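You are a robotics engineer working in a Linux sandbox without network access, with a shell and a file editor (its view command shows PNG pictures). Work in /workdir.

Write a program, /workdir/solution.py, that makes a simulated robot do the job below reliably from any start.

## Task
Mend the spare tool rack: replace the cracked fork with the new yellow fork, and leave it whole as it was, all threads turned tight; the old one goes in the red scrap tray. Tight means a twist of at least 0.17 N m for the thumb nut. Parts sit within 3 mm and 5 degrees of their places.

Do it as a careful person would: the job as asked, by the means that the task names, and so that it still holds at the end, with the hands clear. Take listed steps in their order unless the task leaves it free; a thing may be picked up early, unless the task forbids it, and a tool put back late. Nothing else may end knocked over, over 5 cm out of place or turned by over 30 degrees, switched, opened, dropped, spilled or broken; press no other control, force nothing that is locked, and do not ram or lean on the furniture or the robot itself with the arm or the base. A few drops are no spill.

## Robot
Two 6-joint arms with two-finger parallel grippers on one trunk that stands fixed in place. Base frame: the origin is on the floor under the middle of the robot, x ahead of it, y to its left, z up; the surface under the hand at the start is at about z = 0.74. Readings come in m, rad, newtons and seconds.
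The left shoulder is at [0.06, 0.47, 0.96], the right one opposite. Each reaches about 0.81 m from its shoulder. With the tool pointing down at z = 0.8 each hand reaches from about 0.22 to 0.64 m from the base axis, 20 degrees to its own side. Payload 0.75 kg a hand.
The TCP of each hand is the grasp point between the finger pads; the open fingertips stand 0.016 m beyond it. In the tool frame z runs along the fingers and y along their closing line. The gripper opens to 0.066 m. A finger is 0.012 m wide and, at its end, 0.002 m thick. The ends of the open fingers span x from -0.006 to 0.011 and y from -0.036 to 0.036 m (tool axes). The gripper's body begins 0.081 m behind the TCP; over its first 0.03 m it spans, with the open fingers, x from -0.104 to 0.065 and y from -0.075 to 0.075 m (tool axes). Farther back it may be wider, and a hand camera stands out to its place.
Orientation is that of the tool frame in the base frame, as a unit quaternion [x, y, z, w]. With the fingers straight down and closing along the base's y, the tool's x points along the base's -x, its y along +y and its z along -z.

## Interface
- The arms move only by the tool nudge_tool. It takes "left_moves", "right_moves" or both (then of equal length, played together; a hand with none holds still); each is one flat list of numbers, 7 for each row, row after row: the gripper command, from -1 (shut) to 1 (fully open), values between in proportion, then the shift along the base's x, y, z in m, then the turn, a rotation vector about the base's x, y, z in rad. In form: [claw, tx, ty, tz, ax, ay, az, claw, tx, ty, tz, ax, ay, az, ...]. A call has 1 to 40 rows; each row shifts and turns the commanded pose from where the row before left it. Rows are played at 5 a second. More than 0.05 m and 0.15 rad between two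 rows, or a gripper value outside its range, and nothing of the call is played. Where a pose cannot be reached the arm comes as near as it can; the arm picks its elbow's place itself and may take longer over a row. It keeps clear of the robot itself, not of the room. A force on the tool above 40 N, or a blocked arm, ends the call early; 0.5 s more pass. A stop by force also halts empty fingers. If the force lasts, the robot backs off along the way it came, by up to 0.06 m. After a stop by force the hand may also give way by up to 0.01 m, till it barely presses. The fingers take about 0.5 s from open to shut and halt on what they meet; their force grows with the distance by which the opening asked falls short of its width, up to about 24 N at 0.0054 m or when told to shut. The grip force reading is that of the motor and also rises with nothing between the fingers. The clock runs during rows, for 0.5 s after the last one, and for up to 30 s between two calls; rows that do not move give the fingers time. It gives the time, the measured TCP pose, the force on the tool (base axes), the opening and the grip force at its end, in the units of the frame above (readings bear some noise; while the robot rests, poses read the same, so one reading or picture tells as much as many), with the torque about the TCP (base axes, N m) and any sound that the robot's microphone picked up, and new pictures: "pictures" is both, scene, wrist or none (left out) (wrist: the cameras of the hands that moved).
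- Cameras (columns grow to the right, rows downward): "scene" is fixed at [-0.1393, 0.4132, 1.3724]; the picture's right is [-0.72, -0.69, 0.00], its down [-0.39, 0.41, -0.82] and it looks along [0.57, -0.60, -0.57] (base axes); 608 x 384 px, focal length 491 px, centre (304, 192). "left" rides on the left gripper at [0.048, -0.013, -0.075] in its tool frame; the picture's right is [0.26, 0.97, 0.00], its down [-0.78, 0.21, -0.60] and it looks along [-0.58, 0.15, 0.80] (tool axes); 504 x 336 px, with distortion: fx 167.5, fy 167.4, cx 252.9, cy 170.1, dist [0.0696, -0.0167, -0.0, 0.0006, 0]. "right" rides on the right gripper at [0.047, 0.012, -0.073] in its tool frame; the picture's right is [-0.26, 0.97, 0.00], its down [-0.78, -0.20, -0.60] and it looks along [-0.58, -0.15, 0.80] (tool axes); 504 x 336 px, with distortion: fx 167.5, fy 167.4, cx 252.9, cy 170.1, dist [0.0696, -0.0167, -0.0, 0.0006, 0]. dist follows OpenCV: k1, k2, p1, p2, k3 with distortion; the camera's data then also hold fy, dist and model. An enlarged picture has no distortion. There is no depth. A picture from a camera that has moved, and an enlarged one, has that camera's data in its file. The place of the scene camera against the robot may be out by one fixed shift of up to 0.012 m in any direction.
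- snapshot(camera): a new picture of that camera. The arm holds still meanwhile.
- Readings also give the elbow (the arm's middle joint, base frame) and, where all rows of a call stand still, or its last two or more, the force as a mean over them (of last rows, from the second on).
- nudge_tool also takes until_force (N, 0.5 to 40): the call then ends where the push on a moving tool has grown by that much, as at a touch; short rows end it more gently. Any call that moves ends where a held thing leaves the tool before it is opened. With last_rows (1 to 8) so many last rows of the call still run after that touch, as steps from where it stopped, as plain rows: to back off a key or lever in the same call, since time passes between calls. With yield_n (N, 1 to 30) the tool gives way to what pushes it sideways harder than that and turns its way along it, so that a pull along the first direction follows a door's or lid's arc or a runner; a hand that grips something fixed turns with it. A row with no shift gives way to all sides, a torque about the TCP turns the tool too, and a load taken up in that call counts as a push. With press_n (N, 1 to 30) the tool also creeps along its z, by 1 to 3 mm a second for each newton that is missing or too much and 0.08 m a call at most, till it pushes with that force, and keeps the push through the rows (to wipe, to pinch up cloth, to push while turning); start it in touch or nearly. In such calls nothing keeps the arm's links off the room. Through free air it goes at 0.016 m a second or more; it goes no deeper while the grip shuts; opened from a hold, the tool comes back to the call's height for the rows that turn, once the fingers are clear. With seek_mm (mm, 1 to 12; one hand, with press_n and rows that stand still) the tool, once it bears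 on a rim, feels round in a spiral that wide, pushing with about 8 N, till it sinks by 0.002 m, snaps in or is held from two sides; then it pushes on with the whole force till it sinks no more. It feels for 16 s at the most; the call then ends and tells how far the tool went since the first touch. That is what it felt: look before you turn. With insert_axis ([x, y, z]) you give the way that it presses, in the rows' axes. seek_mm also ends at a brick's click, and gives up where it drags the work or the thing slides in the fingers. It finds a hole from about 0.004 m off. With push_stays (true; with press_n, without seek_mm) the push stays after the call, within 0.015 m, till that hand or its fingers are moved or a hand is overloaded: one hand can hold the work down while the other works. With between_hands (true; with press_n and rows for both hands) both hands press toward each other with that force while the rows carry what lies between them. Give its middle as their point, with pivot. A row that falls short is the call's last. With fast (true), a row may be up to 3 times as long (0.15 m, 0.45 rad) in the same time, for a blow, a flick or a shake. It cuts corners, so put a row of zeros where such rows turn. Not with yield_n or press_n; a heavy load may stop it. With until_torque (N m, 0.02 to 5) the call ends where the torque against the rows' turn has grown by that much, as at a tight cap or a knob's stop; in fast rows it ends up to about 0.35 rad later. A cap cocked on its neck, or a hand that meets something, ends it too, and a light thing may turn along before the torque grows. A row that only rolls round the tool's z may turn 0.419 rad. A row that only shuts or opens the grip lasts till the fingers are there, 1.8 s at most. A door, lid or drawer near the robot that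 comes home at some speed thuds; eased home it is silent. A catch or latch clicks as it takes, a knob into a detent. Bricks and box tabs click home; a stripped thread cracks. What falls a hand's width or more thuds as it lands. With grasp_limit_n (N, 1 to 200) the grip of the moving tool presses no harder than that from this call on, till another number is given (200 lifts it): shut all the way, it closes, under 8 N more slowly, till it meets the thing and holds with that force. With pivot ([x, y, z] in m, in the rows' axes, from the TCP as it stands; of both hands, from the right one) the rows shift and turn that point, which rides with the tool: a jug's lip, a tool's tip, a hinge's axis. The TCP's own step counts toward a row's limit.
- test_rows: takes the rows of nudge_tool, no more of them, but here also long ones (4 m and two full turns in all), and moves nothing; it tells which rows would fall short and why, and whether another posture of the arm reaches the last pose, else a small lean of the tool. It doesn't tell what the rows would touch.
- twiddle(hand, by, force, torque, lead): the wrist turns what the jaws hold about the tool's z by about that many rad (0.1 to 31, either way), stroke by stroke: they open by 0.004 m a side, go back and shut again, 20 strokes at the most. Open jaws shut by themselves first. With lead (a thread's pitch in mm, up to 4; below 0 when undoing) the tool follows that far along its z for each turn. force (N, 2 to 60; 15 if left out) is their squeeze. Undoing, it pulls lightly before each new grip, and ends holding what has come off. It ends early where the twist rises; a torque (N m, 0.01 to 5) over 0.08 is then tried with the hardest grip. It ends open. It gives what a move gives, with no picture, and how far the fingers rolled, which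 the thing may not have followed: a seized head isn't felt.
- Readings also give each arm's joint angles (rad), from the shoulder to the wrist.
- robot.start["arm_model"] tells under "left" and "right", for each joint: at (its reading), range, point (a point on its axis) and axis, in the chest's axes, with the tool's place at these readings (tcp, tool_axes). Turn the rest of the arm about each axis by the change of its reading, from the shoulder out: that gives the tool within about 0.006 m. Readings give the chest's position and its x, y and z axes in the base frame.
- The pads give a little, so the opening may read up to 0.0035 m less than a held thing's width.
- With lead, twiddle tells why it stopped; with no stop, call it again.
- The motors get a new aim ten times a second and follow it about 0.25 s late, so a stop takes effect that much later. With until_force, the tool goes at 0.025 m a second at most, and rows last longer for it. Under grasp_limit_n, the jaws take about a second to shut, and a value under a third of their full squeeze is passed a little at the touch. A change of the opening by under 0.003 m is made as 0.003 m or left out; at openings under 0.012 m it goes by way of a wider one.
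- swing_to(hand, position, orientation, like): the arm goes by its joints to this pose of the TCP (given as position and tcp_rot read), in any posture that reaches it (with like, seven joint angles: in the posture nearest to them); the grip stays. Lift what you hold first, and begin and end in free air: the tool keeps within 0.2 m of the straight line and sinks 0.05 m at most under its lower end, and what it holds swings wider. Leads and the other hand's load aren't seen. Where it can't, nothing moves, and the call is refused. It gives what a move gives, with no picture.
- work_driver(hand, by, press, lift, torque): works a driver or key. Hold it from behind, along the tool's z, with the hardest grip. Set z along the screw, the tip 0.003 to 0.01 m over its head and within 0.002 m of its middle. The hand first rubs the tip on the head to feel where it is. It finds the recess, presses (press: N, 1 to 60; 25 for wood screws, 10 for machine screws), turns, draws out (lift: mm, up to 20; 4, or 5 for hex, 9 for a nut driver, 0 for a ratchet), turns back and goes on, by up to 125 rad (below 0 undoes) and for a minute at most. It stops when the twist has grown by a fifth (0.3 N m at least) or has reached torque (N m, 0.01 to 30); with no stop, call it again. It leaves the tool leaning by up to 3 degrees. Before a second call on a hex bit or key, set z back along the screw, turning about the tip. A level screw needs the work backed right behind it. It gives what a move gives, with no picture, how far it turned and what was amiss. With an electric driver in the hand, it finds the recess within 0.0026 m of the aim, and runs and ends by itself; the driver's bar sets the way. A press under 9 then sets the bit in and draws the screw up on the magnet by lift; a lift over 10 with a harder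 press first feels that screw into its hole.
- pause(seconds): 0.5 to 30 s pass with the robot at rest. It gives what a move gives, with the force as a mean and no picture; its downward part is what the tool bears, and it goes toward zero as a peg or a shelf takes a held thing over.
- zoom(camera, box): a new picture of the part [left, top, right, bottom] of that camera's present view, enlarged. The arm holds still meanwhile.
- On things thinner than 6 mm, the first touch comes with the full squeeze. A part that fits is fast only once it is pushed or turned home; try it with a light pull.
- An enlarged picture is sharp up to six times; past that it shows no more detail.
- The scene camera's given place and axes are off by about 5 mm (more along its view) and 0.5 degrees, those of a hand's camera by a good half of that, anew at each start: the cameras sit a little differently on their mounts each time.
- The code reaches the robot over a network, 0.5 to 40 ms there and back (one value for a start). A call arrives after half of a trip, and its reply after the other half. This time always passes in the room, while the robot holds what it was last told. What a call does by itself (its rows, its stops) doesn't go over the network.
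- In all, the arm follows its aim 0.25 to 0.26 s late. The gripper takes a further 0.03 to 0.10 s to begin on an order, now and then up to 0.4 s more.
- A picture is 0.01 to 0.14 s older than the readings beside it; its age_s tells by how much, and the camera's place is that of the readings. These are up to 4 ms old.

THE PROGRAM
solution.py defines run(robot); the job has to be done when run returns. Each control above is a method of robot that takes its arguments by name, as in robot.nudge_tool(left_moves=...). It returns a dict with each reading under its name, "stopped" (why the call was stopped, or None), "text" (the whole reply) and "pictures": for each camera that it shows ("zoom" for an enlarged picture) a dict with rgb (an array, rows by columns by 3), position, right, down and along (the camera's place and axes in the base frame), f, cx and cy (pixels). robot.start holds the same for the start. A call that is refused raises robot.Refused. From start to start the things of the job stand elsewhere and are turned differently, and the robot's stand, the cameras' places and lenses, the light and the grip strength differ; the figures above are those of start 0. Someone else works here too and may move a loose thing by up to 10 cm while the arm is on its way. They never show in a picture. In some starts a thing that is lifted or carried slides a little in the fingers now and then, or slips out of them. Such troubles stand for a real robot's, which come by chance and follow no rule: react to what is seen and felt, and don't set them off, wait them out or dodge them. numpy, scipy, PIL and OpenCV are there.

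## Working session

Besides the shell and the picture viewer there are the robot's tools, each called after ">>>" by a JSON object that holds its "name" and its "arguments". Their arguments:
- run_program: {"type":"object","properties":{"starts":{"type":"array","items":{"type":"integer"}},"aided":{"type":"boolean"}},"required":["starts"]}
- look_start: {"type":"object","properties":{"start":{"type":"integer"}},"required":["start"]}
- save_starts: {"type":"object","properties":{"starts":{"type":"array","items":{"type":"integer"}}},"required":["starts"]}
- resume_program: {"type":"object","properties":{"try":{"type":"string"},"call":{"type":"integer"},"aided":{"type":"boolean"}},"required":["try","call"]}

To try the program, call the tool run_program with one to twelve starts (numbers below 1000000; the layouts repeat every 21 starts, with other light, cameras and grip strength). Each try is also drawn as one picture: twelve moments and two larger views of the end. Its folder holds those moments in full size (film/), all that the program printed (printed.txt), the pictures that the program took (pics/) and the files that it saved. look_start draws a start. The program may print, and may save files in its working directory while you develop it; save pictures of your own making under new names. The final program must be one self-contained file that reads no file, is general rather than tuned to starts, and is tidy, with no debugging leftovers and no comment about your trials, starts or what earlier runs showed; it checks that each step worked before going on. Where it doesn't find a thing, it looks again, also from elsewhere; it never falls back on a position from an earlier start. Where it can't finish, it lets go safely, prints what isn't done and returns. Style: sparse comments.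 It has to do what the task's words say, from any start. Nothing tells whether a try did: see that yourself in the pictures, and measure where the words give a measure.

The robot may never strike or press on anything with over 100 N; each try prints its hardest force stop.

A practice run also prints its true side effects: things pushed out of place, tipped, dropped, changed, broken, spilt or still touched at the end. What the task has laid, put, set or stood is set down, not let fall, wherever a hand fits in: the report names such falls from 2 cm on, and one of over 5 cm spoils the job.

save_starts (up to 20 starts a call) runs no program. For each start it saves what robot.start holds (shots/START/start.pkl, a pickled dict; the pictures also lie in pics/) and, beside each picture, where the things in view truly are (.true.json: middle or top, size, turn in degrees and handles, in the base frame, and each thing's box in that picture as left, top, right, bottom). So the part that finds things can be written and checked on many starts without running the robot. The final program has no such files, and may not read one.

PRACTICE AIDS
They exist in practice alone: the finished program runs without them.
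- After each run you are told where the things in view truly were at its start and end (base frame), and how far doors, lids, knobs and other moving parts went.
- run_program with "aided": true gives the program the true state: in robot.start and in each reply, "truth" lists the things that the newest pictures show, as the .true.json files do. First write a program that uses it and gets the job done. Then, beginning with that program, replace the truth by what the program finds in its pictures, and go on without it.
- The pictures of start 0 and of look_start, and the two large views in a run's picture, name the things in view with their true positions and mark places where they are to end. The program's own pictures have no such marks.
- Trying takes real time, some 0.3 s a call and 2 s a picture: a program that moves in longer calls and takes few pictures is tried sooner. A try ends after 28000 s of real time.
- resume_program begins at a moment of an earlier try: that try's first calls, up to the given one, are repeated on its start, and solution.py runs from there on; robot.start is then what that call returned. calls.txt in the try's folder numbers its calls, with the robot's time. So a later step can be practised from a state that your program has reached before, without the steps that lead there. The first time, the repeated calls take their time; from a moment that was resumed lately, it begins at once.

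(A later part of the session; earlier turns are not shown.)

View /workdir/pics/a.png

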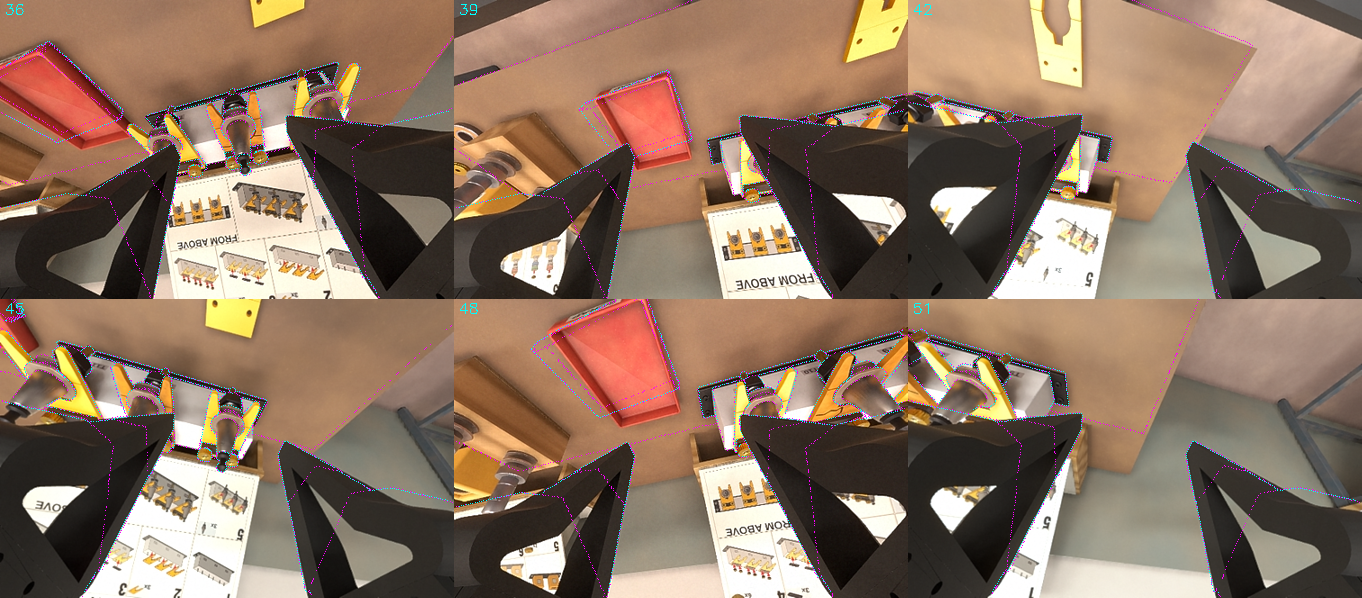

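```bash
cd /workdir; wc -l src/*.py
```

```text
  139 src/arm.py
   26 src/dbg.py
   30 src/dev.py
  132 src/eye.py
   55 src/find.py
   47 src/head.py
  641 src/job.py
   30 src/kin.py
   25 src/mock.py
   60 src/model.py
   10 src/ovl.py
   99 src/plan.py
   49 src/sim.py
  274 src/vis.py
  219 src/world.py
 1836 total
```

```bash
cd /workdir; cat src/vis.py src/model.py
```

```text
import cv2
import numpy as np
from scipy.ndimage import map_coordinates
from scipy.spatial import ConvexHull
from scipy.spatial.transform import Rotation as Rot

MM = 0.001
UNKNOWN, YELLOW, ORANGE, BRASS, DARK, WHITE, STEEL, TABLE, FINGER, RED = range(10)
# Look of each material: yellowness, log brightness, and how far that brightness can be trusted.
LOOKS = np.array([[.2, 0, 0], [1.05, .5, .7], [.95, .2, .6], [1., -.1, .5], [.05, -.9, 1], [0, .5, .8],
                  [.2, -.1, .4], [.35, 0, .8], [.05, -1.4, 1], [.6, -.1, .5]])


def pose(R=None, p=(0, 0, 0)):
    T = np.eye(4)
    T[:3, 3] = p
    if R is not None:
        T[:3, :3] = R
    return T


def shift(x=0., y=0., z=0.):
    return pose(None, (x, y, z))


def turn(x=0., y=0., z=0.):
    return pose(cv2.Rodrigues(np.array([x, y, z], float))[0])


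def raised(T, height):
    return shift(z=height) @ T


def twist(v):
    return pose(turn(*v[3:])[:3, :3], v[:3])


def untwist(T):
    return np.r_[T[:3, 3], Rot.from_matrix(T[:3, :3]).as_rotvec()]


def inv(T):
    return pose(T[:3, :3].T, -T[:3, :3].T @ T[:3, 3])


def apply(T, P):
    return np.asarray(P) @ T[:3, :3].T + T[:3, 3]


def spread_of(*sigmas):
    return np.diag(np.square(sigmas))


class Mesh:
    """Closed surface of flat faces, wound anticlockwise as seen from outside; given in mm."""

    def __init__(self, verts, faces, look, trust=1.):
        self.verts, self.faces, self.look, self.trust = np.array(verts, float) * MM, faces, look, trust
        self.centres = np.array([self.verts[f].mean(0) for f in faces])
        n = np.array([np.cross(self.verts[f], self.verts[np.roll(f, -1)]).sum(0) for f in faces])
        self.normals = n / np.linalg.norm(n, axis=1)[:, None]
        owner = {(a, b): k for k, f in enumerate(faces) for a, b in zip(f, np.roll(f, -1))}
        self.edges = np.array([(a, b, k, owner[b, a]) for (a, b), k in owner.items() if (b, a) in owner])


def loft(rings, look, trust=1.):
    n, m = len(rings[0]), len(rings)
    faces = [list(range(n))[::-1], list(range(n * (m - 1), n * m))]
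    faces += [[j * n + i, j * n + (i + 1) % n, (j + 1) * n + (i + 1) % n, (j + 1) * n + i]
              for j in range(m - 1) for i in range(n)]
    return Mesh(np.concatenate(rings), faces, look, trust)


def prism(outline, z0, z1, look, trust=1.):
    return loft([[(x, y, z) for x, y in outline] for z in (z0, z1)], look, trust)


def box(x0, x1, y0, y1, z0, z1, look, trust=1.):
    return prism([(x0, y0), (x1, y0), (x1, y1), (x0, y1)], z0, z1, look, trust)


def lathe(profile, look, trust=1., n=20, at=(0, 0)):
    a = np.arange(n) * 2 * np.pi / n
    return loft([np.c_[at[0] + r * np.cos(a), at[1] + r * np.sin(a), np.full(n, z)] for r, z in profile], look, trust)


def hull(points, look, trust=1.):
    P = np.array(points, float)
    H = ConvexHull(P)
    faces = [list(f if np.cross(P[f[1]] - P[f[0]], P[f[2]] - P[f[0]]) @ e[:3] > 0 else f[::-1])
             for f, e in zip(H.simplices, H.equations)]
    return Mesh(P, faces, look, trust)


class View:
    """An undistorted picture with the camera's reported pose."""

    def __init__(self, pic):
        self.rgb, self.f = np.asarray(pic['rgb']), pic['f']
        self.c = np.array([pic['cx'], pic['cy']]) - .5
        if pic.get('dist') is not None:
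            K = np.array([[self.f, 0, self.c[0]], [0, pic.get('fy', self.f), self.c[1]], [0, 0, 1]])
            new = np.array([[self.f, 0, self.c[0]], [0, self.f, self.c[1]], [0, 0, 1]])
            self.rgb = cv2.undistort(self.rgb, K, np.array(pic['dist'], float), None, new)
        axes = np.array([pic['right'], pic['down'], pic['along']], float).T
        self.T = pose(Rot.from_matrix(axes).as_matrix(), pic['position'])
        self.h, self.w = self.rgb.shape[:2]
        im = cv2.GaussianBlur(self.rgb.astype(np.float32), (0, 0), .8)
        light = im.mean(2) + 14
        self.yellow = ((im[..., 0] + im[..., 1]) / 2 - im[..., 2]) / light
        self.red = (im[..., 0] - im[..., 1]) / light
        self.bright = np.log(light)

    def project(self, P):
        return self.f * P[..., :2] / np.maximum(P[..., 2:], 1e-3) + self.c

    def inside(self, uv, margin=2):
        return (uv > margin).all(-1) & (uv < (self.w - 1 - margin, self.h - 1 - margin)).all(-1)


def render(view, items):
    """Index and inverse depth of the nearest of the (mesh, pose in the camera) items at each pixel."""
    index = np.full((view.h, view.w), -1, np.int16)
    near = np.zeros((view.h, view.w), np.float32)
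    xs, ys = (np.arange(view.w) - view.c[0]) / view.f, (np.arange(view.h) - view.c[1]) / view.f
    for k, (mesh, T) in enumerate(items):
        P = apply(T, mesh.verts)
        uv = view.project(P)
        if P[:, 2].max() < .01 or (uv.max(0) < 0).any() or (uv.min(0) > (view.w, view.h)).any():
            continue
        N = mesh.normals @ T[:3, :3].T
        d = (N * apply(T, mesh.centres)).sum(1)
        for j in np.flatnonzero(d < -1e-6):
            Q = P[mesh.faces[j]]
            if Q[:, 2].min() < .008:
                Q = clip_near(Q, .008)
                if len(Q) < 3:
                    continue
            q = view.project(Q)
            x0, y0 = np.maximum(np.floor(q.min(0)).astype(int), 0)
            x1, y1 = np.minimum(np.ceil(q.max(0)).astype(int) + 1, (view.w, view.h))
            if x1 <= x0 or y1 <= y0:
                continue
            mask = np.zeros((y1 - y0, x1 - x0), np.uint8)
            cv2.fillPoly(mask, [np.round((q - (x0, y0)) * 16).astype(np.int32)], 1, shift=4)
            w = (N[j, 0] * xs[None, x0:x1] + N[j, 1] * ys[y0:y1, None] + N[j, 2]) / d[j]
            w = np.clip(w, 1 / Q[:, 2].max(), 1 / Q[:, 2].min())
            win = (mask > 0) & (w > near[y0:y1, x0:x1])
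            near[y0:y1, x0:x1][win] = w[win]
            index[y0:y1, x0:x1][win] = k
    return index, near


def clip_near(Q, z):
    out = []
    for a, b in zip(Q, np.roll(Q, -1, 0)):
        if a[2] >= z:
            out.append(a)
        if (a[2] >= z) != (b[2] >= z):
            out.append(a + (b - a) * (z - a[2]) / (b[2] - a[2]))
    return np.array(out)


def outline(view, items, count, spacing=4.):
    """Visible outline points of the first count items: place, tangent, expected contrast, trust, item."""
    index, near = render(view, items)
    looks = np.array([m.look for m, _ in items] + [UNKNOWN])
    hidden = cv2.dilate((looks[index] == FINGER).astype(np.uint8), np.ones((9, 9), np.uint8)) > 0
    rows = []
    for k, (mesh, T) in enumerate(items[:count]):
        if mesh.trust <= 0 or not (index == k).any():
            continue
        P = apply(T, mesh.verts)
        front = ((mesh.normals @ T[:3, :3].T) * apply(T, mesh.centres)).sum(1) < 0
        e = mesh.edges[front[mesh.edges[:, 2]] & ~front[mesh.edges[:, 3]]]
        e = e[np.minimum(P[e[:, 0], 2], P[e[:, 1], 2]) > .008]
        A, B = P[e[:, 0]], P[e[:, 1]]
        length = np.minimum(np.linalg.norm(view.project(A) - view.project(B), axis=1), 2000)
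        n = np.diff(np.r_[0, np.round(np.cumsum(length) / spacing)]).astype(int)
        if not n.sum():
            continue
        i = np.repeat(np.arange(len(e)), n)
        t = np.concatenate([(np.arange(m) + .5) / m for m in n if m])[:, None]
        X = 1 / ((1 - t) / A[i, 2:] + t / B[i, 2:]) * ((1 - t) * A[i] / A[i, 2:] + t * B[i] / B[i, 2:])
        D = (B - A)[i] / np.linalg.norm((B - A)[i], axis=1)[:, None]
        uv, normal = image_line(view, X, D)
        ok = view.inside(uv, 5)
        X, D, uv, normal = X[ok], D[ok], uv[ok], normal[ok]
        at = lambda image, s: image[tuple(np.round(uv + s * normal).astype(int).T[::-1])]
        ok = (at(index, -1.5) == k) & (at(index, 2.2) != k) & (at(near, 2.2) < 1 / (X[:, 2] * (1 - 5 / view.f)))
        ok &= looks[at(index, 2.2)] != mesh.look
        ok &= at(near, -1.5) < 1 / (X[:, 2] * (1 - 20 / view.f))
        if mesh.look != FINGER:
            ok &= ~at(hidden, 0)
        outer = LOOKS[looks[at(index, 2.2)]]
        contrast = LOOKS[mesh.look, :2] - outer[:, :2]
        contrast[:, 1] *= .7 * np.minimum(LOOKS[mesh.look, 2], outer[:, 2])
        if mesh.look in (FINGER, DARK):
            contrast[outer[:, 2] == 0] = (0, -.6)
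        ok &= np.linalg.norm(contrast, axis=1) > .25
        rows.append(np.c_[X, D, contrast, np.full(len(X), mesh.trust), np.full(len(X), k)][ok])
    return np.concatenate(rows) if rows else np.zeros((0, 10))


def image_line(view, X, D):
    uv = view.project(X)
    t = view.project(X + 1e-4 * D) - uv
    t /= np.linalg.norm(t, axis=1)[:, None] + 1e-12
    return uv, np.c_[-t[:, 1], t[:, 0]]


def edge_scores(view, uv, normal, contrast, reach):
    s = np.arange(-reach - 1, reach + 2.)
    along = np.c_[normal[:, 1], -normal[:, 0]]
    pts = uv[:, None, None] + s[None, :, None, None] * normal[:, None, None] \
        + np.array([-1.5, 0, 1.5])[None, None, :, None] * along[:, None, None]
    grid = [pts[..., 1], pts[..., 0]]
    unit = contrast / np.linalg.norm(contrast, axis=1)[:, None]
    line = sum(w * unit[:, i:i + 1] * map_coordinates(im, grid, order=1, mode='nearest').mean(2)
               for i, (w, im) in enumerate(((1, view.yellow), (.7, view.bright))))
    return s[1:-1], line[:, :-2] - line[:, 2:]


def find_edges(view, uv, normal, contrast, reach):
    s, score = edge_scores(view, uv, normal, contrast, reach)
    peak = (score[:, 1:-1] >= score[:, :-2]) & (score[:, 1:-1] >= score[:, 2:])
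    j = 1 + np.argmax(peak * np.minimum(score[:, 1:-1], .35) * np.exp(-.5 * (s[1:-1] / (.8 * reach)) ** 2), 1)
    a, b, c = (score[np.arange(len(j)), j + o] for o in (-1, 0, 1))
    ok = (b >= a) & (b >= c) & (b > .06)
    return s[j] + np.clip(.5 * (a - c) / np.minimum(a - 2 * b + c, -1e-6), -.5, .5), ok * np.clip(b / .2, 0, 1)


def fit(views, parts, T, spread, others=(), reaches=(12, 6, 3), pivot=None):
    """Refine the pose T of a rigid group of (mesh, pose) parts, seen in (view, camera pose) pairs.

    spread is the prior's covariance about the pivot. Returns the pose, the share of the outline that lies
    on an edge, and the covariance that is left."""
    pivot = np.eye(4) if pivot is None else pivot
    prior, G = T @ pivot, T @ pivot
    W = np.linalg.inv(spread)
    H, share = W, 0.
    for reach in reaches:
        seen = []
        for view, C in views:
            items = [(m, inv(C) @ G @ inv(pivot) @ L) for m, L in parts] + [(m, inv(C) @ L) for m, L in others]
            o = outline(view, items, len(parts))
            back = inv(G) @ C
            if len(o):
                seen.append((view, C, apply(back, o[:, :3]), o[:, 3:6] @ back[:3, :3].T, o[:, 6:8], o[:, 8]))
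        if not seen:
            break
        for _ in range(2):
            found = []
            for view, C, X, D, contrast, trust in seen:
                A = inv(C) @ G
                uv, normal = image_line(view, apply(A, X), D @ A[:3, :3].T)
                s, w = find_edges(view, uv, normal, contrast, reach)
                found.append((uv + s[:, None] * normal, normal, w * trust))
            for width in (1., .6, .4, .4):
                H, g, hits, total = W.copy(), -W @ untwist(inv(prior) @ G), 0., 0.
                for (view, C, X, _, _, trust), (target, normal, w) in zip(seen, found):
                    A = inv(C) @ G
                    P = apply(A, X)
                    r = ((target - view.project(P)) * normal).sum(1)
                    dP = view.f / P[:, 2:] * np.c_[normal, -(normal * P[:, :2]).sum(1) / P[:, 2]] @ A[:3, :3]
                    J = np.c_[dP, np.cross(X, dP)]
                    weight = w / (1 + (r / (width * reach * .5)) ** 2) ** 2 / 2.5 ** 2
                    H += J.T @ (J * weight[:, None])
                    g += J.T @ (weight * r)
                    hits += (trust * (w > 0) * (abs(r) < np.maximum(1.5, .0006 * view.f / P[:, 2]))).sum()
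                    total += trust.sum()
                G = G @ twist(np.linalg.solve(H, g))
                share = hits / total
    return twist(untwist(G @ inv(pivot))), share, np.linalg.inv(H)
from vis import *

# Rack frame: origin between the studs of the middle fork on the rail's top, x to the back, z up.
PITCH, STUD_Y, SEAT_X, TABLE_Z, RAIL_Z = .1085, .022, -.057, -.105, .845
FORK_H, STRIP_H, FLAT = .009, .008, .0215


def fork_mesh(look):
    arc = [(-57 + 19 * np.cos(a), 19 * np.sin(a)) for a in np.linspace(np.pi / 2, .39, 6)]
    half = [(25, 32), (-62, 31.9), (-80, 31.4), (-98, 30.3), (-99.7, 28.5), (-99.7, 24), (-98, 22.3),
            (-74.5, 16.1), (-62, 18.9)] + arc + [(-28, 6.1)]
    return prism(half + [(x, -y) for x, y in half[::-1]], 0, 9, look)


FORK, OLD_FORK = fork_mesh(YELLOW), fork_mesh(ORANGE)
STRIP = box(-9, 9, -31, 31, 0, 8, DARK, .7)
NUT = lathe([(7, 0), (7, 4), (11, 4.01), (11, 14)], BRASS, .7)
STUD = lathe([(3, 0), (3, 26.5), (2, 28)], STEEL, 0, 10)
RAIL = box(-33, 25, -154, 154, -99, 0, WHITE, .3)
BASE = box(-37.5, 32, -179, 179, -105, -99, DARK, .3)
HOLDER = [lathe([(15.4, 12), (8.6, 60)], STEEL, .3),
          lathe([(23, 9), (23, 12)], STEEL, .3),
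          lathe([(18, -2), (18, 9)], STEEL, 0),
          lathe([(23, -5), (23, -2)], STEEL, 0),
          lathe([(12, -15), (12, -5)], STEEL, 0),
          lathe([(8, 60.5), (7.8, 64.6), (4, 64.61), (4, 74.5), (5.7, 76), (5.7, 79.3), (4, 81.6)], DARK, .5, 12),
          lathe([(17, -42), (17, -20)], DARK, .3),
          lathe([(5, -75), (5, -42)], BRASS, 0, 8)]
TABLE_TOP = box(-250, 60, -700, 350, -200, -105, TABLE, 0)
TRAY = [box(-79, 79, -61, 61, 0, 2, RED), box(-79, -75, -61, 61, 0, 25, RED), box(75, 79, -61, 61, 0, 25, RED),
        box(-79, 79, -61, -57, 0, 25, RED), box(-79, 79, 57, 61, 0, 25, RED)]


def station(y, fork=FORK, strip=True, nuts=(-1, 1), holder=True):
    parts = [(STUD, shift(0, y + s * STUD_Y)) for s in (-1, 1) if s not in nuts]
    parts += [(NUT, shift(0, y + s * STUD_Y, FORK_H + STRIP_H)) for s in nuts]
    parts += [(fork, shift(0, y))] if fork else []
    parts += [(STRIP, shift(0, y, FORK_H))] if strip else []
    return parts + ([(m, shift(SEAT_X, y)) for m in HOLDER] if holder else [])


def rack_parts(**middle):
    return station(0, **middle) + station(PITCH) + station(-PITCH) + [(m, np.eye(4)) for m in (RAIL, BASE, TABLE_TOP)]


def finger_meshes(s):
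    flip = lambda ring: [(x, s * y, z) for x, y, z in ring[::s]]
    tip = loft([flip([(-13.1, 3, -14), (13.4, 3, -14), (13.4, 15.9, -14), (-6, 14, -14)]),
                flip([(-2.1, 0, 15.9), (7.7, 0, 16), (7.7, 1.95, 16), (-2.1, 1.95, 15.9)])], FINGER)
    neck = [(-12.5, 3.3, -13), (13, 3.3, -13), (13, 15, -13), (-25, 6, -50), (17, 6, -38), (17, 27, -38), (-20, 25, -50)]
    root = [(-22, 6, -50), (-22, 26, -50)] + [(x, y, z) for x, z in ((18, -35), (28, -42), (28, -52), (20, -82), (-16, -82))
                                              for y in (4, 27)]
    return [tip] + [hull(flip(part), FINGER, 0) for part in (neck, root)]


FINGERS = {s: finger_meshes(s) for s in (-1, 1)}


def fingers(width):
    return [(m, shift(-.003, s * width / 2, -.016)) for s in (-1, 1) for m in FINGERS[s]]
```

```bash
cd /workdir; cat src/arm.py src/eye.py src/find.py src/plan.py
```

```text
import numpy as np
from scipy.spatial.transform import Rotation as Rot
from vis import *

UPPER, FOREARM, HAND = np.array([.06, 0, .3]), .3, .1997
LIMITS = np.array([[-3.0, 3.0], [-1.75, 1.17], [.5, 3.0], [-2.9, 2.9], [.15, 2.12], [-3.0, 3.0]])
STIFFNESS = np.array([43, 265, 227, 78, 37, 10.4])
LEVERS = np.array([.55, .55, .4, .2, .2, .05])
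WRIST_TO_TOOL = turn(y=np.pi / 2)
OPEN = .066


class Trouble(Exception):
    pass


def between(A, B, t):
    v = Rot.from_matrix(B[:3, :3] @ A[:3, :3].T).as_rotvec()
    return pose(turn(*t * v)[:3, :3] @ A[:3, :3], A[:3, 3] + t * (B[:3, 3] - A[:3, 3]))


def gap(A, B):
    d = untwist(inv(A) @ B)
    return np.linalg.norm(d[:3]), np.linalg.norm(d[3:])


class Chain:
    def __init__(self, name):
        self.name, self.sign = name, -1 if name == 'left' else 1
        self.shoulder = np.array([.06, -.47 * self.sign, .96])

    def frames(self, q):
        s = self.sign
        steps = [turn(y=q[1]), shift(*UPPER) @ turn(y=q[2] - np.pi / 2), shift(FOREARM) @ turn(x=s * q[3]),
                 turn(y=q[4]), turn(x=s * q[5])]
        out = [pose(None, self.shoulder) @ turn(z=s * q[0])]
        for step in steps:
            out.append(out[-1] @ step)
        return out

    def fk(self, q):
        return self.frames(q)[-1] @ shift(HAND) @ WRIST_TO_TOOL

    def torques(self, q, force, reach=HAND):
        """Joint torques of a force (base axes) that acts this far from the wrist."""
        F, s = self.frames(q), self.sign
        axes = [s * F[0][:3, 2], F[1][:3, 1], F[2][:3, 1], s * F[3][:3, 0], F[4][:3, 1], s * F[5][:3, 0]]
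        return (np.cross(apply(F[5], (reach, 0, 0)) - np.array(F)[:, :3, 3], force) * axes).sum(1)

    def solve(self, T):
        v = T[:3, 3] - HAND * T[:3, 2] - self.shoulder
        upper, offset = np.linalg.norm(UPPER), np.arctan2(UPPER[0], UPPER[2])
        bend = np.arccos(np.clip((v @ v - upper ** 2 - FOREARM ** 2) / (2 * upper * FOREARM), -1, 1))
        rise = np.arctan2(v[2], np.hypot(*v[:2])) \
            + np.arctan2(FOREARM * np.sin(bend), upper + FOREARM * np.cos(bend))
        waist, lean, elbow = np.arctan2(v[1], v[0]), np.pi / 2 - rise - offset, bend + offset
        A = (inv(turn(z=waist) @ turn(y=lean + elbow - np.pi / 2)) @ T @ inv(WRIST_TO_TOOL))[:3, :3]
        return np.array([self.sign * waist, lean, elbow, self.sign * np.arctan2(A[1, 0], -A[2, 0]),
                         np.arccos(np.clip(A[0, 0], -1, 1)), self.sign * np.arctan2(A[0, 1], A[0, 2])])


class Arm(Chain):
    """Steers an arm by its joints, making up for their sag and friction."""

    def __init__(self, rig, name):
        super().__init__(name)
        self.rig, self.claw, self.load = rig, 1., 0.
        self.trim = np.zeros((2, 6))
        self.note(rig.robot.start)
        self.cmd = self.q.copy()

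    def note(self, reply):
        get = lambda key: reply[f'{self.name}_{key}']
        self.read = pose(Rot.from_quat(get('tcp_rot')).as_matrix(), get('position'))
        self.q, self.width, self.force = self.solve(self.read), get('width'), np.array(get('ft_force'))
        self.torque = np.array(get('torque'))

    def lag(self, q, way):
        """How far each joint stays beyond its command when it goes up (1), down (-1) or stands (0)."""
        lever = self.torques(q, (0, 0, -1), .1)
        middle = MM * (np.array([0, -2, 7, 0, 0, 0]) + np.array([0, 53, 0, 60, 30, 0]) * lever)
        half = MM * (np.array([2.3, 5, 9, 4, 5.5, 4.5]) + np.array([0, 30, 0, 0, 0, 0]) * abs(lever))
        weight = self.torques(q, (0, 0, -self.load)) / STIFFNESS
        return middle + weight - way * half + (1 + way) / 2 * self.trim[0] + (1 - way) / 2 * self.trim[1]

    def swing(self, q):
        T = self.fk(q)
        self.rig.call('swing_to', hand=self.name, position=T[:3, 3].tolist(), like=np.insert(q, 2, 0).tolist(),
                      orientation=Rot.from_matrix(T[:3, :3]).as_quat().tolist())
        self.cmd = q.copy()

    def play(self, steps, **options):
        """Play (joint command, opening) steps; False if the robot stopped early."""
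        rows, last = [], self.fk(self.cmd)
        for q, width in steps:
            T = self.fk(q)
            d, a = T[:3, 3] - last[:3, 3], Rot.from_matrix(T[:3, :3] @ last[:3, :3].T).as_rotvec()
            n = int(max(np.linalg.norm(d) / .048, np.linalg.norm(a) / .145)) + 1
            self.claw = self.claw if width is None else float(np.clip(2 * width / OPEN - 1, -1, 1))
            rows += [([self.claw, *np.round(d / n, 7), *np.round(a / n, 7)], q)] * n
            last = T
        for k in range(0, len(rows), 40):
            flat = [float(x) for row, _ in rows[k:k + 40] for x in row]
            reply = self.rig.call('nudge_tool', **{self.name + '_moves': flat}, pictures='none', **options)
            self.cmd = rows[k:k + 40][-1][1].copy()
            if reply['stopped']:
                print(f'{self.name} hand: {reply["stopped"]}')
                self.swing(self.q - self.lag(self.q, 0))
                return False
        return True

    def steps(self, path, force=(0, 0, 0), slack=.0003):
        """Commands that take the joints along a path, and the way each joint last went."""
        out, q, way = [], self.q, np.zeros(6)
        for k, aim in enumerate(path):
            ahead = path[min(k + 2, len(path) - 1)] - q
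            new = np.where((abs(ahead) * LEVERS > slack) | (way * ahead > 0), np.sign(ahead), 0)
            push = self.torques(aim, force) / STIFFNESS
            if k == 0:
                out.append((q - self.lag(q, new) + push, None))
            way, q = new, np.where(new * (aim - q) > 0, aim, q)
            out.append((q - self.lag(q, way) + push, None))
        return out, way

    def follow(self, path, rest=2, learn=0., force=(0, 0, 0), slack=.0003, width=None, **options):
        steps, way = self.steps(path, force, slack)
        first = [] if width is None else [(self.cmd, width)]
        done = self.play(first + steps + steps[-1:] * rest, **options)
        if done:
            miss = np.clip(self.q - path[-1], -.01, .01)
            self.trim = np.clip(self.trim + learn * miss * [way > 0, way < 0], -.012, .012)
        return done

    def grip(self, width, **options):
        self.play([(self.cmd, width)], **options)
        return self.width

    def relax(self):
        self.play([(self.q - self.lag(self.q, 0), None)])
from arm import *
from model import *

FULL, WIDE, TIPS = (20, 0, 484, 309), (60, 10, 444, 266), (170, 90, 340, 203)
TIP = shift(.003, 0, .016)
# What the motors' readings may be off by: the rack's pose, the joints' zeros, their give, and a local rest.
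DOUBT = np.array([.02, .02, .006, .005, .005, .06] + [.03] * 6 + [.01, .05, .03, .03] + [.0006] * 3 + [.002] * 3)


def tool(p, azimuth=0, tilt=0):
    """Pose of the fingertips at p, the hand leaning by tilt toward -x turned by azimuth (degrees)."""
    return pose(None, p) @ turn(z=np.radians(azimuth)) @ turn(y=np.pi - np.radians(tilt))


class Hand(Arm):
    """An arm that learns from its camera where its fingertips truly are in the rack's frame."""

    def __init__(self, rig, name):
        super().__init__(rig, name)
        self.camera = inv(self.read) @ View(rig.robot.start['pictures'][name]).T
        self.mount, self.base = inv(TIP) @ self.camera, np.eye(4)
        self.x, self.P, self.seen_at = np.zeros(len(DOUBT)), np.diag(DOUBT ** 2), self.q

    def tip_at(self, q, x=None):
        x = self.x if x is None else x
        give = np.r_[0, x[12:16], 0] * self.torques(q, (0, 0, -1), .1)
        return twist(x[:6]) @ self.base @ self.fk(q + x[6:12] + give) @ TIP @ twist(x[16:] * self.nearness(q))

    def nearness(self, q):
        return np.exp(-np.sum(np.square(q - self.seen_at)) / .3)

    @property
    def tip(self):
        return self.tip_at(self.q)

    def joints(self, T):
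        """The joint readings that put the fingertips at T, or None."""
        aim = inv(twist(self.x[:6]) @ self.base)
        exact = self.solve(aim @ T @ inv(TIP))
        if exact[2] < LIMITS[2, 0] - .05:
            return None
        q = exact - self.x[6:12]
        for _ in range(2):
            q = q + exact - self.solve(aim @ self.tip_at(q) @ inv(TIP))
        return q if (q > LIMITS[:, 0]).all() and (q < LIMITS[:, 1]).all() else None

    def path(self, poses):
        out = [self.joints(T) for T in poses]
        if any(q is None for q in out):
            raise Trouble('a pose is out of reach')
        return out

    def line(self, T, step=.02, start=None):
        start = self.tip if start is None else start
        d, a = gap(start, T)
        n = int(max(d / step, a / (6 * step))) + 1
        return [between(start, T, (k + 1) / n) for k in range(n)]

    def move(self, T, step=.02, **options):
        return self.follow(self.path(self.line(T, step)), **options)

    def settle(self, T, tolerance=.0008, point=(0, 0, 0), tries=6):
        """Move to T in free air until a point of the hand is within the tolerance."""
        miss = lambda: np.linalg.norm(apply(self.tip, point) - apply(T, point))
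        for _ in range(tries):
            if miss() < tolerance and gap(self.tip, T)[1] < .012:
                break
            self.move(T, .006 if miss() < .03 else .02, learn=.35 if miss() < .03 else 0, slack=tolerance / 2)
        return miss()

    def sink(self, T, tolerance=.0007):
        """Come down onto T in free air, so that the joints can go on downward without turning back."""
        for _ in range(4):
            self.move(raised(T, .005), .004, learn=.2)
            self.move(T, .003, learn=.4)
            if np.linalg.norm((self.tip - T)[:3, 3] * (1, 1, .3)) < tolerance:
                break

    def look(self, box=WIDE):
        view = View(self.rig.robot.zoom(camera=self.name, box=list(box))['pictures']['zoom'])
        self.read = view.T @ inv(self.camera)
        self.q = self.solve(self.read)
        return view

    def calibrate(self):
        view, parts = self.look(TIPS), fingers(self.width)
        along = self.mount[:3, 2]
        for seed in (0, .006, -.006, .012, -.012):
            K, share, _ = fit([(view, self.mount)], parts, pose(None, seed * along), spread_of(*[.005] * 3, *[.003] * 3),
                              reaches=(36, 24, 12, 6, 3, 3), pivot=self.mount)
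            if share > .8:
                self.mount = inv(K) @ self.mount
                return True
        return False

    def jacobian(self, q):
        back = inv(self.tip_at(q))
        return np.array([untwist(back @ self.tip_at(q, self.x + 1e-5 * e)) / 1e-5 for e in np.eye(len(DOUBT))]).T

    def doubt(self, q):
        J = self.jacobian(q)
        return np.sqrt(np.diag(J @ self.P @ J.T) @ [1, 1, 1, .01, .01, .01])

    def locate(self, parts, held=(), view=None, least=.55):
        """Correct the hand's own pose by a picture of the rack; returns how well the picture fitted."""
        self.view = view = view or self.look()
        keep = np.r_[np.ones(16), np.full(6, .9 * self.nearness(self.q))]
        self.x, self.P = self.x * keep, self.P * np.outer(keep, keep) + np.diag((1 - keep ** 2) * DOUBT ** 2)
        self.seen_at = self.q
        T, J = self.tip, self.jacobian(self.q)
        S = J @ self.P @ J.T
        others = [(m, T @ L) for m, L in fingers(self.width) + list(held)]
        for reaches in [(10, 5, 3)] * int(self.doubt(self.q) < .003) + [(30, 20, 12, 6, 3), (50, 36, 24, 16, 10, 6, 3)]:
            G, share, left = fit([(view, T @ self.mount)], parts, np.eye(4), S, others, reaches, T)
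            if share > least:
                gain = self.P @ J.T @ np.linalg.inv(S)
                self.x = self.x + gain @ untwist(inv(T) @ inv(G) @ T)
                self.P = self.P - gain @ (S - left) @ gain.T
                break
        return share


class Rig:
    def __init__(self, robot):
        self.robot = robot
        self.hands = [Hand(self, name) for name in ('left', 'right')]

    def call(self, control, **arguments):
        self.reply = getattr(self.robot, control)(**arguments)
        for hand in self.hands:
            hand.note(self.reply)
        return self.reply
from model import *

CELL = .0025


def likeness(view, look, hidden):
    """How much each pixel looks like the material rather than like the table, from 0 to 1."""
    if look == RED:
        like = (view.red - .55) / .3
    elif look == DARK:
        table = ~hidden & (view.yellow > .2) & (view.yellow < .7)
        level = np.median(view.bright[table]) if table.any() else 0
        like = np.minimum((level - view.bright - .15) / .3, (.45 - view.yellow) / .15)
    else:
        like = np.minimum((view.yellow - .6) / .25, (1. - view.red) / .2)
    return (np.clip(like, 0, 1) * ~hidden).astype(np.float32)


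def stencil(parts, yaw):
    """Kernel that weighs the parts, seen from above, against a band around them."""
    size = int(max(np.linalg.norm(apply(L, m.verts)[:, :2], axis=1).max() for m, L in parts) / CELL) + 6
    inner = np.zeros((2 * size + 1,) * 2, np.uint8)
    for mesh, L in parts:
        P = apply(turn(z=yaw) @ L, mesh.verts)[:, :2] / CELL + size
        for face in mesh.faces:
            cv2.fillPoly(inner, [np.round(P[face] * 16).astype(np.int32)], 1, shift=4)
    band = cv2.dilate(inner, np.ones((9, 9), np.uint8)) - inner
    inner = cv2.erode(inner, np.ones((2, 2), np.uint8))
    return (inner / inner.sum() - band / band.sum()).astype(np.float32)


def candidates(view, C, parts, z, area, yaws, others=()):
    """Scores and poses, best first, at which level parts with their base at height z match the picture."""
    index, _ = render(view, [(m, inv(C) @ L) for m, L in others])
    hidden = cv2.dilate((index >= 0).astype(np.uint8), np.ones((7, 7), np.uint8)) > 0
    xs, ys = np.arange(*area[:2], CELL), np.arange(*area[2:], CELL)
    height = z + .6 * max(m.verts[:, 2].max() for m, _ in parts)
    P = apply(inv(C), np.stack([*np.meshgrid(xs, ys), np.full((len(ys), len(xs)), height)], -1))
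    uv = np.clip(view.project(P), -10, 2000).astype(np.float32)
    plan = cv2.remap(likeness(view, parts[0][0].look, hidden), uv[..., 0], uv[..., 1], cv2.INTER_LINEAR)
    scores = np.array([cv2.filter2D(plan, -1, stencil(parts, yaw), borderType=cv2.BORDER_CONSTANT) for yaw in yaws])
    best, out = scores.max(0), []
    for _ in range(3):
        j, i = np.unravel_index(best.argmax(), best.shape)
        out.append((best[j, i], shift(xs[i], ys[j], z) @ turn(z=yaws[scores[:, j, i].argmax()])))
        best[max(j - 8, 0):j + 9, max(i - 8, 0):i + 9] = -1
    return out


def redness(view, C, T):
    """Median redness of the plate of a fork at T."""
    spots = np.array([(x, y, FORK_H) for x in (-.034, -.028, -.022, -.016) for y in (-.026, -.019, -.012, .012, .019, .026)])
    uv = view.project(apply(inv(C) @ T, spots))
    red, yellow = (map_coordinates(im, uv.T[::-1], order=1, mode='constant') for im in (view.red, view.yellow))
    return np.median(red[yellow > .6]) if (yellow > .6).sum() > 3 else np.nan
from itertools import product
from eye import *


def shell(x0, x1, y0, y1, z0, z1, step=16):
    """Points on the surface of a box given in mm."""
    axes = [np.linspace(a, b, int((b - a) / step) + 2) for a, b in ((x0, x1), (y0, y1), (z0, z1))]
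    P = np.stack(np.meshgrid(*axes), -1).reshape(-1, 3)
    return P[((P == (x0, y0, z0)) | (P == (x1, y1, z1))).any(1)] * MM


BODY = np.concatenate([shell(-25, 31, -75, 75, -124, -97), shell(-115, -25, -24, 24, -166, -108, 20),
                       shell(31, 62, -26, 26, -116, -86, 12), shell(-35, 35, -35, 35, -250, -124, 30)])
FINGER_POINTS = np.concatenate([shell(-10, 7, 1, 9, -15, -15), shell(-16, 10, 3, 16, -30, -30),
                                shell(-26, 25, 4, 27, -97, -54, 22)])
# The instruction board behind the rack and the neighbouring job to its right.
KEEP_OUT = [(box(0, 100, -220, 220, -130, 350, UNKNOWN), shift(.076) @ turn(y=.48)),
            (box(55, 200, -220, 220, -105, -40, UNKNOWN), np.eye(4)),
            (box(-250, 300, -900, -470, -105, 30, UNKNOWN), np.eye(4))]
PLATFORM = box(-300, 185, -800, 800, 0, 835, UNKNOWN)


def points_of(parts):
    """Points on the bounding boxes of (mesh, pose) parts."""
    return np.concatenate([np.zeros((0, 3))] + [
        apply(L, shell(*np.c_[m.verts.min(0), m.verts.max(0)].ravel() / MM)) for m, L in parts])


class Room:
    """Obstacles as boxes, and an arm's distance from them."""

    def __init__(self, parts):
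        low, high = (np.array([f(m.verts, axis=0) for m, _ in parts]) for f in (np.min, np.max))
        back = np.array([inv(L) for _, L in parts])
        self.axes = back[:, :3, :3].reshape(-1, 3).T.astype(np.float32)
        self.offset = (back[:, :3, 3] - (low + high) / 2).ravel().astype(np.float32)
        self.half = ((high - low) / 2).ravel().astype(np.float32)

    def distance(self, P):
        d = (np.abs(P.astype(np.float32) @ self.axes + self.offset) - self.half).reshape(len(P), -1, 3)
        outside = np.maximum(d, 0)
        square = np.einsum('ijk,ijk->ij', outside, outside).min(1, initial=1)
        return np.sqrt(square) if square.all() else np.sqrt(square) + np.minimum(d.max(2).min(1), 0)

    def clearance(self, hand, q, width, extra=()):
        """Least distance of the hand, its forearm and extra points of the hand from the obstacles."""
        T, F = hand.tip_at(q), hand.frames(q)
        jaw = FINGER_POINTS + (0, width / 2, 0)
        P = apply(T, np.concatenate([jaw, jaw * (1, -1, 1), BODY, np.reshape(extra, (-1, 3))]))
        forearm = apply(T @ inv(F[5] @ shift(HAND) @ WRIST_TO_TOOL @ TIP), np.linspace(F[2][:3, 3], F[3][:3, 3], 8))
        d = self.distance(np.concatenate([P, forearm]))
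        return min(2 * d[:2 * len(jaw)].min(), d[2 * len(jaw):-8].min(), d[-8:].min() - .04)

    def rate(self, hand, poses, width):
        """Above 0 if the hand can take all these poses; 1 if it does so with ease."""
        score = 1.
        for T in poses:
            q = hand.joints(T)
            if q is None:
                return 0.
            score = min(score, (q[2] - LIMITS[2, 0]) / .2, (q - LIMITS[:, 0]).min() / .2, (LIMITS[:, 1] - q).min() / .2,
                        (self.clearance(hand, q, width) - .003) / .01)
            if score <= 0:
                return 0.
        return score

    def route(self, hand, T, width, extra=()):
        """Joint path to T that keeps clear, by way of higher poses nearer to the robot if need be."""
        start, goal = hand.tip, hand.path([T])[0]
        tips = np.array([(x, y * (width / 2 + .002), 0) for x in (-.005, .005) for y in (-1, 1)])
        extra = np.concatenate([tips, np.reshape(extra, (-1, 3))])
        ends = [(q, self.clearance(hand, q, width, extra) - .001) for q in (hand.q, goal)]
        need = lambda q: min(.015, *[room + .15 * np.linalg.norm((q - end) * LEVERS) for end, room in ends])
        lift = lambda A, x, z: hand.joints(shift(min(x - A[0, 3], 0), 0, max(z - A[2, 3], 0)) @ A)
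        best = -.008, None
        for x, z in [(1, -1)] + [(x, z) for z in (-.06, -.02, .03, .08, .13, .18) for x in (1, -.16, -.21)]:
            legs = [[lift(A, 1, z), hand.joints(A @ shift(z=-.05))] + [lift(A, x, -1)] * (x < 0) for A in (start, T)]
            for first, last in product(*legs):
                path = joint_path([q for q in (hand.q, first, lift(start, x, z), lift(T, x, z), last, goal) if q is not None])
                spare = 1.
                for q in path:
                    spare = min(spare, self.clearance(hand, q, width, extra) - need(q))
                    if spare <= best[0]:
                        break
                if spare >= 0:
                    return path
                best = max(best, (spare, path), key=lambda pair: pair[0])
        if best[1] is None:
            raise Trouble('there is no free way')
        return best[1]


def joint_path(stops, step=.025):
    path = []
    for a, b in zip(stops, stops[1:]):
        length = max(np.linalg.norm((b - a) * LEVERS), abs(b - a).max() * step / .12)
        if length > 1e-4:
            path += list(np.linspace(a, b, int(length / step) + 2)[1:])
    return path or stops[-1:]
```

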